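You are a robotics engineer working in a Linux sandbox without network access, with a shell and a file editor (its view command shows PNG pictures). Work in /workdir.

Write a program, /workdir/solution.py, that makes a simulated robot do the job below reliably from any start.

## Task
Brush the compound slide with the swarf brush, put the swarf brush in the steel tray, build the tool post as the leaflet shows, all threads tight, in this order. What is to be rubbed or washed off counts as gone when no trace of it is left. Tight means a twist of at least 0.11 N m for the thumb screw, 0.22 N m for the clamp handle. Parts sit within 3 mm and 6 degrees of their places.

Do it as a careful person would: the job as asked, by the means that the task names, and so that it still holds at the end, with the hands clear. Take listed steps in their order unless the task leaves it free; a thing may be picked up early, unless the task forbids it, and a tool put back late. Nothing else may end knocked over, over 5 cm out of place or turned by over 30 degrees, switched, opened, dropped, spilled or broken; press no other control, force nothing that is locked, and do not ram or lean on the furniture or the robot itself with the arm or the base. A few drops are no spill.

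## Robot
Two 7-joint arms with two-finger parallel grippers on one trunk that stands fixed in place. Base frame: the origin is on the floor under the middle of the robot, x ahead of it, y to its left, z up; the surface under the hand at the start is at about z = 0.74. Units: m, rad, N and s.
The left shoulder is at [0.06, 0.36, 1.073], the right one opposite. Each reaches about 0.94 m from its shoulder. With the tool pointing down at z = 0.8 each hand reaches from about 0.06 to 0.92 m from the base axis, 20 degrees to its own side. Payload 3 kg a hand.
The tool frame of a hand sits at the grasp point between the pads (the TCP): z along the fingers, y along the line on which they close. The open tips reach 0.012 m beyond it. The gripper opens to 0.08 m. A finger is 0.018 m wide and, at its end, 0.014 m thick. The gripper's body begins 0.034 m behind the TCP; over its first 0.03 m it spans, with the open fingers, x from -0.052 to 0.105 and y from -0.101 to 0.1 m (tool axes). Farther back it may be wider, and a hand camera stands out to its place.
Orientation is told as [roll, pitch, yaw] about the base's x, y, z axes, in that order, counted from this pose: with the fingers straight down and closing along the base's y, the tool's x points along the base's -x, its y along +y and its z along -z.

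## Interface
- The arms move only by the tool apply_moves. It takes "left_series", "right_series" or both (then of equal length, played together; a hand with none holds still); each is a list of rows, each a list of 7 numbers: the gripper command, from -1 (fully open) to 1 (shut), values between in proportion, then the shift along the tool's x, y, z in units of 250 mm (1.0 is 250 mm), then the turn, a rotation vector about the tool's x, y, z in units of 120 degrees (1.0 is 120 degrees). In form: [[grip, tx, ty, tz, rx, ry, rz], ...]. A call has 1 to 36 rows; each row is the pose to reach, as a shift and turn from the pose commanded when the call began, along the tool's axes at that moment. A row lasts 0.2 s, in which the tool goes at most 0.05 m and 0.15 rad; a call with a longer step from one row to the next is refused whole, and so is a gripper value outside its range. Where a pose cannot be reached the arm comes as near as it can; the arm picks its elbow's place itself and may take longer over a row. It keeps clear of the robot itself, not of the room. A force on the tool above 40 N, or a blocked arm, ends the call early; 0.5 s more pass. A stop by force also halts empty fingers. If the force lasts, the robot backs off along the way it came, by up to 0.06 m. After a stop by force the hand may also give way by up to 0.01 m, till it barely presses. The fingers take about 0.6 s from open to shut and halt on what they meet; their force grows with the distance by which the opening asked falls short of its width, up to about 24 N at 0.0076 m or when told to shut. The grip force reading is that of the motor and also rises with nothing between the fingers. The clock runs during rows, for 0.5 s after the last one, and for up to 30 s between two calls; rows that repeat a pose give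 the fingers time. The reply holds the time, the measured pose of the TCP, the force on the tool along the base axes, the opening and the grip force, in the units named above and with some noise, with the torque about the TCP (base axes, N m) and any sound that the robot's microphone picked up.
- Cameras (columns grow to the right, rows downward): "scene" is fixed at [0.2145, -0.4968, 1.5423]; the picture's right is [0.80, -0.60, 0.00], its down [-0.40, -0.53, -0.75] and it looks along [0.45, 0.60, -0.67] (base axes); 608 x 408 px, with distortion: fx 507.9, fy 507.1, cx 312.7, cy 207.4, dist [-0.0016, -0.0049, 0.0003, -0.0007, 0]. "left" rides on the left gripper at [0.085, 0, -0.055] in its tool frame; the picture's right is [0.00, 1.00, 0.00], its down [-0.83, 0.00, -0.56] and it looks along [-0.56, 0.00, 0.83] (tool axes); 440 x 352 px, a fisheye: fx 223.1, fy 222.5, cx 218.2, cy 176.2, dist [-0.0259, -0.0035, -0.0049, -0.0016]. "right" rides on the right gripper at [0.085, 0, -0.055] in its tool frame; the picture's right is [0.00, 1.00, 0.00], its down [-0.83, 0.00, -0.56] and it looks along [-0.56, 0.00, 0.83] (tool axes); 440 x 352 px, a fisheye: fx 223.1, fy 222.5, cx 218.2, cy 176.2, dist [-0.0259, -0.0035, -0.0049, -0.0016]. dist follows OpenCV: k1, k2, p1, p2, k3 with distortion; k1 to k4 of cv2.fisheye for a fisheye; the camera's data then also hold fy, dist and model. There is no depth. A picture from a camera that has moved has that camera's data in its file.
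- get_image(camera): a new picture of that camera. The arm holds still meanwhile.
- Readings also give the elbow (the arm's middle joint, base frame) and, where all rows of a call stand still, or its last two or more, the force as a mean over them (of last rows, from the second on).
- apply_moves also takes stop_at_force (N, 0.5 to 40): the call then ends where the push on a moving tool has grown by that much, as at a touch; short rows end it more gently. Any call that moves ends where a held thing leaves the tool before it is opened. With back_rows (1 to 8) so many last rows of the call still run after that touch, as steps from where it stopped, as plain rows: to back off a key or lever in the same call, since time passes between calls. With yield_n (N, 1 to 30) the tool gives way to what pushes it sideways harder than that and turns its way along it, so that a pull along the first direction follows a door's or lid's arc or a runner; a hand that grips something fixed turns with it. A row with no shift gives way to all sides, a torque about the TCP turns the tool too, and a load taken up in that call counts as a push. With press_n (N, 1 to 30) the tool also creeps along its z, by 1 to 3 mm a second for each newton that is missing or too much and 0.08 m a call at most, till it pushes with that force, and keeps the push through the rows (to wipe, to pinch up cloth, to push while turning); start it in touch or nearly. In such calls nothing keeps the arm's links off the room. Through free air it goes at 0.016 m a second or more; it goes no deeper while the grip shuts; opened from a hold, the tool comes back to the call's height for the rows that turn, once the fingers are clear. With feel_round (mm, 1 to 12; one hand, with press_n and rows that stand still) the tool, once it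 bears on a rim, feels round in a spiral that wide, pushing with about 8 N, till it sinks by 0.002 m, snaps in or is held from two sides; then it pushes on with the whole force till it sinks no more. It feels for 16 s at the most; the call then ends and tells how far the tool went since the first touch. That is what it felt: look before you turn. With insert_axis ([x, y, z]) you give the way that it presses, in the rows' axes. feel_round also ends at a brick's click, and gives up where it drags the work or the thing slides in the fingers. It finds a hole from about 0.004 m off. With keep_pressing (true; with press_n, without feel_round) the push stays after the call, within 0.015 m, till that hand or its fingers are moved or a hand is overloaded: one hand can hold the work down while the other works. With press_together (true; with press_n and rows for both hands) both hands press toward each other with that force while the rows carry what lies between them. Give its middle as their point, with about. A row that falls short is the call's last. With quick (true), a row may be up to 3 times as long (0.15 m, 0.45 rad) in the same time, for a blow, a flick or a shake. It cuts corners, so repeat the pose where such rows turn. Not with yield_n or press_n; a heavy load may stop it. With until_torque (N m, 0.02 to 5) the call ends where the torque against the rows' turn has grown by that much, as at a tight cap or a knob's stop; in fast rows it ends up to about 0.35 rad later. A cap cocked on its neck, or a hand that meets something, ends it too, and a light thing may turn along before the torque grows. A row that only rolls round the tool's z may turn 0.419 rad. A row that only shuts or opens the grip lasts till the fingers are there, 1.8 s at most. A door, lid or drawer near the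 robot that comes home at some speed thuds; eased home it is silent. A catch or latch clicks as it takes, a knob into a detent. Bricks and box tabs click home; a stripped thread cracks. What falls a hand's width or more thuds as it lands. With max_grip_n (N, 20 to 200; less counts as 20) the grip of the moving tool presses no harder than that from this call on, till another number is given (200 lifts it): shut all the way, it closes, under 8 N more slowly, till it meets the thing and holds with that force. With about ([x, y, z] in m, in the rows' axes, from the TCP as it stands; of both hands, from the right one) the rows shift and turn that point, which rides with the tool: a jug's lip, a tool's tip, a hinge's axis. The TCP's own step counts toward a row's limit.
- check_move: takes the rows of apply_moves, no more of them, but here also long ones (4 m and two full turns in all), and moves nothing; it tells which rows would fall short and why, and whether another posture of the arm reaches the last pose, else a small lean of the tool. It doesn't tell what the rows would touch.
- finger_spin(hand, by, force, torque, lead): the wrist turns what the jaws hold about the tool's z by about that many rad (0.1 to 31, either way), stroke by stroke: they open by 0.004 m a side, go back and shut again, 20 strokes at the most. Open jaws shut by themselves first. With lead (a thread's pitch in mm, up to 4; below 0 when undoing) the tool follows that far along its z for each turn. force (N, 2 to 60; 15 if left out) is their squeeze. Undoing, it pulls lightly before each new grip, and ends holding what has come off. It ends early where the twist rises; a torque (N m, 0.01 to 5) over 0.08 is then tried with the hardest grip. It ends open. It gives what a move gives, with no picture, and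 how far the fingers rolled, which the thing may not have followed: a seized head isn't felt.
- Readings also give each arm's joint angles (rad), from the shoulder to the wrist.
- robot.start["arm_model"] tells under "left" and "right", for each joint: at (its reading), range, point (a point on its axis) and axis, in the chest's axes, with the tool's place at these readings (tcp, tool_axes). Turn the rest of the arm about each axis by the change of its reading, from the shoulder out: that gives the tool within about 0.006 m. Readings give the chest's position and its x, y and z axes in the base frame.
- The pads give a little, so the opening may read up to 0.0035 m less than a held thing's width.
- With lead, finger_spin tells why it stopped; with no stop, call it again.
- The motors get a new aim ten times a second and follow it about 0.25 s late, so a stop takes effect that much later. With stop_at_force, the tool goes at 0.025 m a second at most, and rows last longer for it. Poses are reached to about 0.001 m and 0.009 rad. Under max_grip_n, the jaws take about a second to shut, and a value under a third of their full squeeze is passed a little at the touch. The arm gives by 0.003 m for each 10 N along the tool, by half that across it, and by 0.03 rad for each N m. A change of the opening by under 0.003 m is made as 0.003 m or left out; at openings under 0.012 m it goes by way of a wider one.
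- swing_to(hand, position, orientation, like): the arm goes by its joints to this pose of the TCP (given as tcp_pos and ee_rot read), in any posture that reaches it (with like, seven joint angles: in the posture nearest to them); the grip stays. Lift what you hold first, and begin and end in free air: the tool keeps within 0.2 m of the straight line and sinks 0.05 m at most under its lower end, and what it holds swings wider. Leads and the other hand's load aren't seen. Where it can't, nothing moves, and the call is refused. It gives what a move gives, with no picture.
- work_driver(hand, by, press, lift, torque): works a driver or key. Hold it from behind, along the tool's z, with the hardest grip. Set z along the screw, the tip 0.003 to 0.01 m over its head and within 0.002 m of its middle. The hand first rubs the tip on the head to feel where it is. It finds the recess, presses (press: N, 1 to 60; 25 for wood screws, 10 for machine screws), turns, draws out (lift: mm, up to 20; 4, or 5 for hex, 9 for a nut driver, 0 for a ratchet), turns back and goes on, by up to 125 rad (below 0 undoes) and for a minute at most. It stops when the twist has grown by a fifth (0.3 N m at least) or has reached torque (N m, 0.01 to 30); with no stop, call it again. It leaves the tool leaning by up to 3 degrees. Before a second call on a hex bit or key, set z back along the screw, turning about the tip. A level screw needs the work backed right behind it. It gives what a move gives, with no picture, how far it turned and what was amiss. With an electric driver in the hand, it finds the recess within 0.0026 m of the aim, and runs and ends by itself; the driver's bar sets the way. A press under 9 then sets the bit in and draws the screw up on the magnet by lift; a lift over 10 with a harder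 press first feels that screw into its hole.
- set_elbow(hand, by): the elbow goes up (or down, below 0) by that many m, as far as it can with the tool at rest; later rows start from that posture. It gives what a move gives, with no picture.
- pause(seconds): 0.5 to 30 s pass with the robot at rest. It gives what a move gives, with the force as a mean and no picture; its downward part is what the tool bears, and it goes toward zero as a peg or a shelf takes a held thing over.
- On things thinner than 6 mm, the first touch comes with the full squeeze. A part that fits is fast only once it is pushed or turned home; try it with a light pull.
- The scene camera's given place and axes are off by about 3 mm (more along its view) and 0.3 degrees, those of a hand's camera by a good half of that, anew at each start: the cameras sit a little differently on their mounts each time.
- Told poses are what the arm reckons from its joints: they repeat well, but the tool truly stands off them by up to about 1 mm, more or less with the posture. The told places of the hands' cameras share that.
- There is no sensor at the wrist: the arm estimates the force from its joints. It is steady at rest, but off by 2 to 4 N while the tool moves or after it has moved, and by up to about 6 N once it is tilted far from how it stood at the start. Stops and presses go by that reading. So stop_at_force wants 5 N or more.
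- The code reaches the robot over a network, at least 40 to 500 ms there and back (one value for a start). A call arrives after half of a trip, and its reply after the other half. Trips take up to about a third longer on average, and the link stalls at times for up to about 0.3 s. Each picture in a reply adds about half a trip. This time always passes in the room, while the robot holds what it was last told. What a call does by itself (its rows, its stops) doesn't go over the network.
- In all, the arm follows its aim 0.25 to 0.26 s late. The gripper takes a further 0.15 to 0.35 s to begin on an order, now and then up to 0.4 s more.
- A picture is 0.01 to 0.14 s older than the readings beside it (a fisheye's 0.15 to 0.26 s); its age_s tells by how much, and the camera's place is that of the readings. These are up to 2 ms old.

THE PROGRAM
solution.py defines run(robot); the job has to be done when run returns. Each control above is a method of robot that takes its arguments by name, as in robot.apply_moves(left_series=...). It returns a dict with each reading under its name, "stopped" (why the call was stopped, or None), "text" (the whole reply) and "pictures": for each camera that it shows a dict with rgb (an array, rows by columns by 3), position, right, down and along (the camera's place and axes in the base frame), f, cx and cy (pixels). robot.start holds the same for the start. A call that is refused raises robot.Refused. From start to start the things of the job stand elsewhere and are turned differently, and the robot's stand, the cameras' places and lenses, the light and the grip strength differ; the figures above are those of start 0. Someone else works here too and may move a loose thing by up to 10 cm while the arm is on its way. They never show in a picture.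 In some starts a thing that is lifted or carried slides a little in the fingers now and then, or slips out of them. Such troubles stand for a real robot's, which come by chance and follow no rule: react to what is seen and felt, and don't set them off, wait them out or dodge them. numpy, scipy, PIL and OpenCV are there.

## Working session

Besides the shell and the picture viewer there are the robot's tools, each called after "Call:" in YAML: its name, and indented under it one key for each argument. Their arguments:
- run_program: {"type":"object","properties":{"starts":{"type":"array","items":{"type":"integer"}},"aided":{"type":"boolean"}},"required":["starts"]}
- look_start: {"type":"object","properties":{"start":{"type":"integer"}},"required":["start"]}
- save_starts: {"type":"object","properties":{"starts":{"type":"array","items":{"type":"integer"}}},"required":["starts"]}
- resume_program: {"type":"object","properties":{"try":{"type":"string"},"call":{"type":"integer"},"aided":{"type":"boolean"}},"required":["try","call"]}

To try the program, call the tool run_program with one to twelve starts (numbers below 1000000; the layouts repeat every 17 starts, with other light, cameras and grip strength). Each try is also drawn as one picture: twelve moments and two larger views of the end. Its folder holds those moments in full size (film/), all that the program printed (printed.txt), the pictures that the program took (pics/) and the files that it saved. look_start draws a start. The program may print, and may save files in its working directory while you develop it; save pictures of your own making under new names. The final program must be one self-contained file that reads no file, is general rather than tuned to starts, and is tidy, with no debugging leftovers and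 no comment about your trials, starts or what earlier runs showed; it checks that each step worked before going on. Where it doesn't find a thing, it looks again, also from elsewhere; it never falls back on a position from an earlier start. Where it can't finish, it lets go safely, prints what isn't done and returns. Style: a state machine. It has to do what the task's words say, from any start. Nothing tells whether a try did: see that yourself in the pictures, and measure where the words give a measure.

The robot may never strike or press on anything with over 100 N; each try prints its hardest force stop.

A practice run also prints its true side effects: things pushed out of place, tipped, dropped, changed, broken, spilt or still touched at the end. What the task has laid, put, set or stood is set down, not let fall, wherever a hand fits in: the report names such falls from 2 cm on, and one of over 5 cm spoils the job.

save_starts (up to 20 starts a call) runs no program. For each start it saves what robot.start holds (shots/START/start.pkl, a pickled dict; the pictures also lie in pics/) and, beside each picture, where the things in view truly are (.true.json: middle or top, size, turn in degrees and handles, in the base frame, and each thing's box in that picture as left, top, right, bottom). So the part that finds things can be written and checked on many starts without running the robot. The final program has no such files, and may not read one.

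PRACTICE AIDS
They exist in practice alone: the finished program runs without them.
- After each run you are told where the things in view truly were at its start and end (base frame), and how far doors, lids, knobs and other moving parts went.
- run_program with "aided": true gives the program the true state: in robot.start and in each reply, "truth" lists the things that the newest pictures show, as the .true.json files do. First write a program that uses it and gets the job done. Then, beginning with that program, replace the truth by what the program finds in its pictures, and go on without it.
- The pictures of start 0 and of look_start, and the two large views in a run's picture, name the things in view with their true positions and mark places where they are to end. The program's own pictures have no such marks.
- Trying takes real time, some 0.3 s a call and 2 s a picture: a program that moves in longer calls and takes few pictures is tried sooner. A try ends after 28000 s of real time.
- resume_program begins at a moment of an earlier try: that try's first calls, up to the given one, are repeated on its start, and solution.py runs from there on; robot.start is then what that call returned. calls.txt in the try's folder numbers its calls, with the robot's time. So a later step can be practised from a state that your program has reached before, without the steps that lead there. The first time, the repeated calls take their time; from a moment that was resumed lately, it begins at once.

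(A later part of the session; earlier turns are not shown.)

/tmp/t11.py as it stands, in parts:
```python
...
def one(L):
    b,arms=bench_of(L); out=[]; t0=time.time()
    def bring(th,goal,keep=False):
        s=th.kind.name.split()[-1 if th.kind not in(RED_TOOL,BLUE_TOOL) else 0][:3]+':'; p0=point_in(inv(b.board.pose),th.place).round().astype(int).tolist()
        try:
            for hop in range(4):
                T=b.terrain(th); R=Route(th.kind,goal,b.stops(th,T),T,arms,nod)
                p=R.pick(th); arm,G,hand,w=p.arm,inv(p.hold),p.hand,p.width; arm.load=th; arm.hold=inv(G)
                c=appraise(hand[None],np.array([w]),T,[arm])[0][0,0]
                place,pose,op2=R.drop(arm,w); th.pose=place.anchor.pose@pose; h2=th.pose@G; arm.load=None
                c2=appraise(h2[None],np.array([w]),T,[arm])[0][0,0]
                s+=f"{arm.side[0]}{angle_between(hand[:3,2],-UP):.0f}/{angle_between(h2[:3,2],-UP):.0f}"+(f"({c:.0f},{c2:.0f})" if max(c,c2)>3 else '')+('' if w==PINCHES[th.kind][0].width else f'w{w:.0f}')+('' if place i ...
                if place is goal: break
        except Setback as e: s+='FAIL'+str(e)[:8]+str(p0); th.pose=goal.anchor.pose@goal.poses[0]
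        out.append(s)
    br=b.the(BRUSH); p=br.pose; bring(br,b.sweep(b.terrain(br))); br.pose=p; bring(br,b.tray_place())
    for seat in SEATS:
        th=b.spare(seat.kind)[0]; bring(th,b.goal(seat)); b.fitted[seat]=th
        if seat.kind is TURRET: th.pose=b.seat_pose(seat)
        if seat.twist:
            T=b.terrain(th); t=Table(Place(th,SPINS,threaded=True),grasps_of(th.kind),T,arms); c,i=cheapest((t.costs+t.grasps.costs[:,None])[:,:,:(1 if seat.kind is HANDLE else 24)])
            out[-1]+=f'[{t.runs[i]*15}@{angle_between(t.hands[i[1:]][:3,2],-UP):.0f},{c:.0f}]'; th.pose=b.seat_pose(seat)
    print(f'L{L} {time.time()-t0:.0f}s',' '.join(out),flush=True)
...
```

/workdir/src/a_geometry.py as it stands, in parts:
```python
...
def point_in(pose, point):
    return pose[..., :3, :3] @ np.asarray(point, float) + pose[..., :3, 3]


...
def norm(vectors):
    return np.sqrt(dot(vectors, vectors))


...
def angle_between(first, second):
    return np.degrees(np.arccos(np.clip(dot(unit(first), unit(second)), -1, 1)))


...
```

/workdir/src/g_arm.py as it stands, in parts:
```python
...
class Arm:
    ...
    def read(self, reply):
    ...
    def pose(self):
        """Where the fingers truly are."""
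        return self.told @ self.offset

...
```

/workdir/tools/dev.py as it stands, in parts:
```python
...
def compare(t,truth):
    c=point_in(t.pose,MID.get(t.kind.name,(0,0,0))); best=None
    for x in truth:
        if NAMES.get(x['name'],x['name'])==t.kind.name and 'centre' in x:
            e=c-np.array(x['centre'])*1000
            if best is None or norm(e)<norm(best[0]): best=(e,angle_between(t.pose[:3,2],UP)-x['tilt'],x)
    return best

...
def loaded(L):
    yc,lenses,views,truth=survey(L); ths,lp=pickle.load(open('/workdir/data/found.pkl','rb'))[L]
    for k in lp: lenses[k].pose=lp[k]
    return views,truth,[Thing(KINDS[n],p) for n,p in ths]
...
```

```bash
cd /workdir; export OMP_NUM_THREADS=1 OPENBLAS_NUM_THREADS=1
sed -i 's/t.costs+t.grasps.costs/t.costs+grasps_of(th.kind).costs/' /tmp/t11.py
timeout 575 python3 /tmp/t11.py
```

```text
{'swarf brush': 165, 'index pin': 580, 'centre sleeve': 1147, 'tool turret': 294, 'red tool': 672, 'blue tool': 672, 'thumb screw': 733, 'thrust washer': 109, 'spacing collar': 859, 'clamp handle': 3182} 4.398432970046997
L0 43s bru:l20/12 bru:l1/0 pin:l0/0 sle:r30/30 tur:l5/5 red:r12/12 blu:l2/0 scr:r1/5w44>F>r20/60[90@0,2] scr:r36/30w44>F>r20/60[90@0,2] scr:l22/60(3,2)[90@0,2] scr:r14/37[90@0,2] was:l4/0 col:l20/20 han:r34/37[180@0,1]
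L1 43s bru:l20/12 bru:l0/0 pin:r20/20>S>l0/0 sle:r30/30 tur:l0/0 red:r12/12 blu:l1/0 scr:r35/45[90@0,2] scr:l60/40w8>F>r20/60[90@0,2] scr:l19/30[90@0,2] scr:r60/40w8>F>r20/60[90@0,2] was:l3/0 col:l0/0 han:r34/37[180@0,1]
L2 32s bru:l20/12 bru:l1/0 pin:FAILno way i[-150, -59, -11] sle:l0/0 tur:l0/0 red:r5/5 blu:l12/12 scr:l21/60[90@0,2] scr:r35/45[90@5,2] scr:r11/37[90@0,2] scr:r8/37[90@0,2] was:FAILno way i[-86, -259, 9] col:l5/5 han:r17/20[180@0,1]
L3 41s bru:l38/5 bru:l2/0 pin:r12/12 sle:r12/12 tur:l12/12 red:r5/5 blu:l12/12 scr:r26/25>F>r20/60[90@0,2] scr:r21/60[75@20,2] scr:r29/52[90@20,2] scr:r50/30(inf,0)[90@0,2] was:r3/0 col:r30/30 han:r4/0[180@0,1]
L4 37s bru:l21/12 bru:l1/0 pin:l0/0 sle:r30/30 tur:l0/0 red:r12/12 blu:l1/0 scr:l35/45[90@0,2] scr:r7/12w44>F>r20/60[90@0,2] scr:r28/45[90@0,2] scr:l17/37[90@0,2] was:l4/0 col:FAILno way i[131, -266, 7] han:r34/37[180@0,1]
L5 40s bru:l21/12 bru:l1/0 pin:r20/20>S>l0/0 sle:l30/30 tur:l5/5 red:r12/12 blu:l0/0 scr:r20/60[90@0,2] scr:r8/20w44>F>l35/45[90@0,2] scr:r51/60(3,3)[90@0,2] scr:r21/60[90@0,2] was:l2/0 col:l0/0 han:r33/37[180@0,1]
L6 51s bru:l21/12 bru:l2/0 pin:r30/30>S>l12/12 sle:l30/30 tur:l12/12 red:l12/12 blu:l13/12 scr:r8/5>F>r5/5>F>r5/5>F>r5/5>F>[45@14,9] scr:l35/45[30@20,4] scr:l28/52[90@30,2] scr:r49/60[90@0,2] was:FAILno way i[-85, -258, 8] col:l53/37(2,3) han:l34/37[105@20,2]
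L7 53s bru:l20/12 bru:l1/0 pin:l12/12 sle:r30/30 tur:l0/0 red:r12/12 blu:l1/0 scr:l28/52[90@0,2] scr:l35/45[90@0,2] scr:l21/12w44>F>l35/45[90@0,2] scr:l22/10(inf,0)w8>F>l25/25>F>l25/25>F>l25/25>F>[45@27,9] was:l3/0 col:l12/12 han:FAILno way i[81, -393, -2][180@0,1]
L8 38s bru:l20/12 bru:l2/0 pin:l12/12 sle:l45/45 tur:l0/0 red:r12/12 blu:l0/0 scr:r28/52[90@0,2] scr:r29/52[90@0,2] scr:l20/60[90@0,2] scr:l4/45[90@0,2] was:l4/0 col:l0/0 han:r33/37[180@0,1]
L9 44s bru:l30/2 bru:l1/0 pin:r12/12(0,5) sle:r12/12 tur:l0/0 red:r12/12 blu:l12/12 scr:l20/60[90@0,2] scr:r21/60[75@12,2] scr:r22/60[90@0,2] scr:l15/5>F>l35/45[90@0,2] was:FAILno way i[-85, -259, 8] col:r30/20 han:r17/20[180@0,1]
L10 41s bru:l21/12 bru:l1/0 pin:l0/0 sle:r30/30 tur:l5/5 red:r30/30 blu:l1/0 scr:r14/10>F>r20/60[90@0,2] scr:r20/60[90@0,2] scr:l20/60[90@0,2] scr:l20/60[90@0,2] was:l3/0 col:l0/0 han:r34/37[180@0,1]
L11 40s bru:l38/5 bru:l1/0 pin:r12/12 sle:r12/12 tur:l20/20 red:r12/12 blu:l13/12 scr:r20/60[90@0,2] scr:r25/25>F>r28/52[75@20,2] scr:r28/52[90@20,2] scr:r20/60[90@0,2] was:r3/0 col:r0/0 han:FAILno way i[81, -386, -1][180@0,1]
L12 33s bru:l31/2 bru:l1/0 pin:r12/12(0,5) sle:l0/0 tur:l12/12 red:r12/12 blu:l12/12 scr:r29/52[90@0,2] scr:r21/60[90@20,2] scr:r51/60[90@0,2] scr:r20/60[90@0,2] was:FAILno way i[-85, -258, 9] col:l45/45(1,4) han:r17/20[180@0,1]
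L13 45s bru:l21/12 bru:l1/0 pin:l0/0 sle:r30/30 tur:l6/12 red:r12/12 blu:l12/12 scr:l21/60[90@0,2] scr:r35/45[90@5,2] scr:l2/5w44>F>l35/45[90@0,2] scr:r25/25>F>r28/52[90@0,2] was:FAILno way i[-85, -258, 8] col:r20/20 han:r37/60[180@0,1]
L14 42s bru:l21/12 bru:l1/0 pin:l0/0 sle:r30/30 tur:l0/0 red:r12/12 blu:l0/0 scr:r25/20w44>F>l35/45[90@0,2] scr:l25/25>F>r20/60[90@0,2] scr:l9/52[90@0,2] scr:l28/52[90@0,2] was:l3/0 col:r45/45(1,4) han:r33/37[180@0,1]
L15 45s bru:l20/12 bru:l1/0 pin:r0/0>S>l0/0 sle:r30/30 tur:l0/0 red:r5/5 blu:l12/12 scr:r10/10>F>r20/60[90@0,2] scr:r20/60[90@5,2] scr:l5/5>F>l35/45[90@0,2] scr:l11/37[90@0,2] was:FAILno way i[-85, -259, 9] col:r20/20 han:r32/60[180@0,1]
L16 45s bru:l20/12 bru:l1/0 pin:l20/20>S>l0/0 sle:l0/0 tur:l0/0 red:r12/12 blu:l0/0 scr:r11/10>F>r20/60[90@0,2] scr:r20/60[90@0,2] scr:l12/5>F>l20/60[90@0,2] scr:r20/60[90@0,2] was:l3/0 col:r30/30 han:r33/37[180@0,1]
```

```bash
cd /workdir; export OMP_NUM_THREADS=1 OPENBLAS_NUM_THREADS=1
cat > /tmp/t14.py <<'E'
exec(open('/workdir/tools/dev.py').read())
for L in range(17):
    views,truth,sc=loaded(L); s=f'L{L} '
    for th in sc[3:]:
        for st in STANDS.get(th.kind,[]):
            d=th.place-point_in(sc[0].pose,st[:3,3])
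            if norm(d)<8:
                e,dt,x=compare(th,truth); tr=np.array(x['centre'])*1000
                s+=f"{th.kind.name.split()[1][:3]} {d.round(1).tolist()} z{tr[2]:.0f} t{x['tilt']}/{angle_between(th.pose[:3,2],UP):.0f}; "
    print(s)
print(truth[0])
E
python3 /tmp/t14.py
```

```text
L0 han [0.3, -0.5, -0.4] z781 t4/3; was [-0.4, -0.8, -0.6] z764 t0/4; 
L1 han [0.2, -0.5, 0.2] z781 t4/3; was [-0.3, -1.0, -0.8] z764 t0/3; 
L2 han [0.3, -0.4, -0.3] z781 t4/3; was [-0.6, -0.8, -0.5] z764 t0/4; 
L3 han [0.2, -0.4, -0.1] z781 t4/4; was [-0.2, -0.7, -0.5] z764 t0/3; 
L4 han [0.3, -1.1, -0.5] z781 t4/3; was [-0.5, -1.2, -0.7] z764 t0/4; 
L5 han [0.5, -0.0, -0.3] z781 t4/4; was [-0.1, -0.3, -0.4] z764 t0/2; 
L6 han [0.2, 0.1, -0.5] z781 t4/4; was [-0.1, -0.3, -1.0] z764 t0/3; 
L7 was [-0.3, -0.8, -0.7] z764 t0/3; 
L8 han [0.3, 0.1, -0.3] z781 t4/4; was [-0.1, -0.4, -0.7] z764 t0/4; 
L9 han [0.4, -0.4, -0.2] z781 t4/4; was [-0.3, -0.8, -0.8] z764 t0/3; 
L10 han [0.3, -0.1, -0.3] z781 t4/3; was [-0.2, -0.6, -0.7] z764 t0/3; 
L11 was [-0.3, -0.9, -0.7] z764 t0/3; 
L12 han [0.3, -0.3, -0.1] z781 t4/4; was [-0.3, -0.7, -0.4] z764 t0/2; 
L13 was [-0.3, -0.4, -0.6] z764 t0/3; 
L14 han [0.3, -0.3, -0.5] z781 t4/4; was [-0.2, -0.6, -0.8] z764 t0/3; 
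L15 was [-0.5, -0.8, -0.3] z764 t0/2; 
L16 han [0.4, 0.1, -0.2] z781 t4/4; was [-0.2, -0.4, -0.9] z764 t0/3; 
{'name': 'swarf brush', 'centre': [0.66, 0.3, 0.768], 'size': [0.153, 0.039, 0.014], 'yaw': -90.0, 'tilt': 1, 'foot_top_z': [0.761, 0.776]}
```

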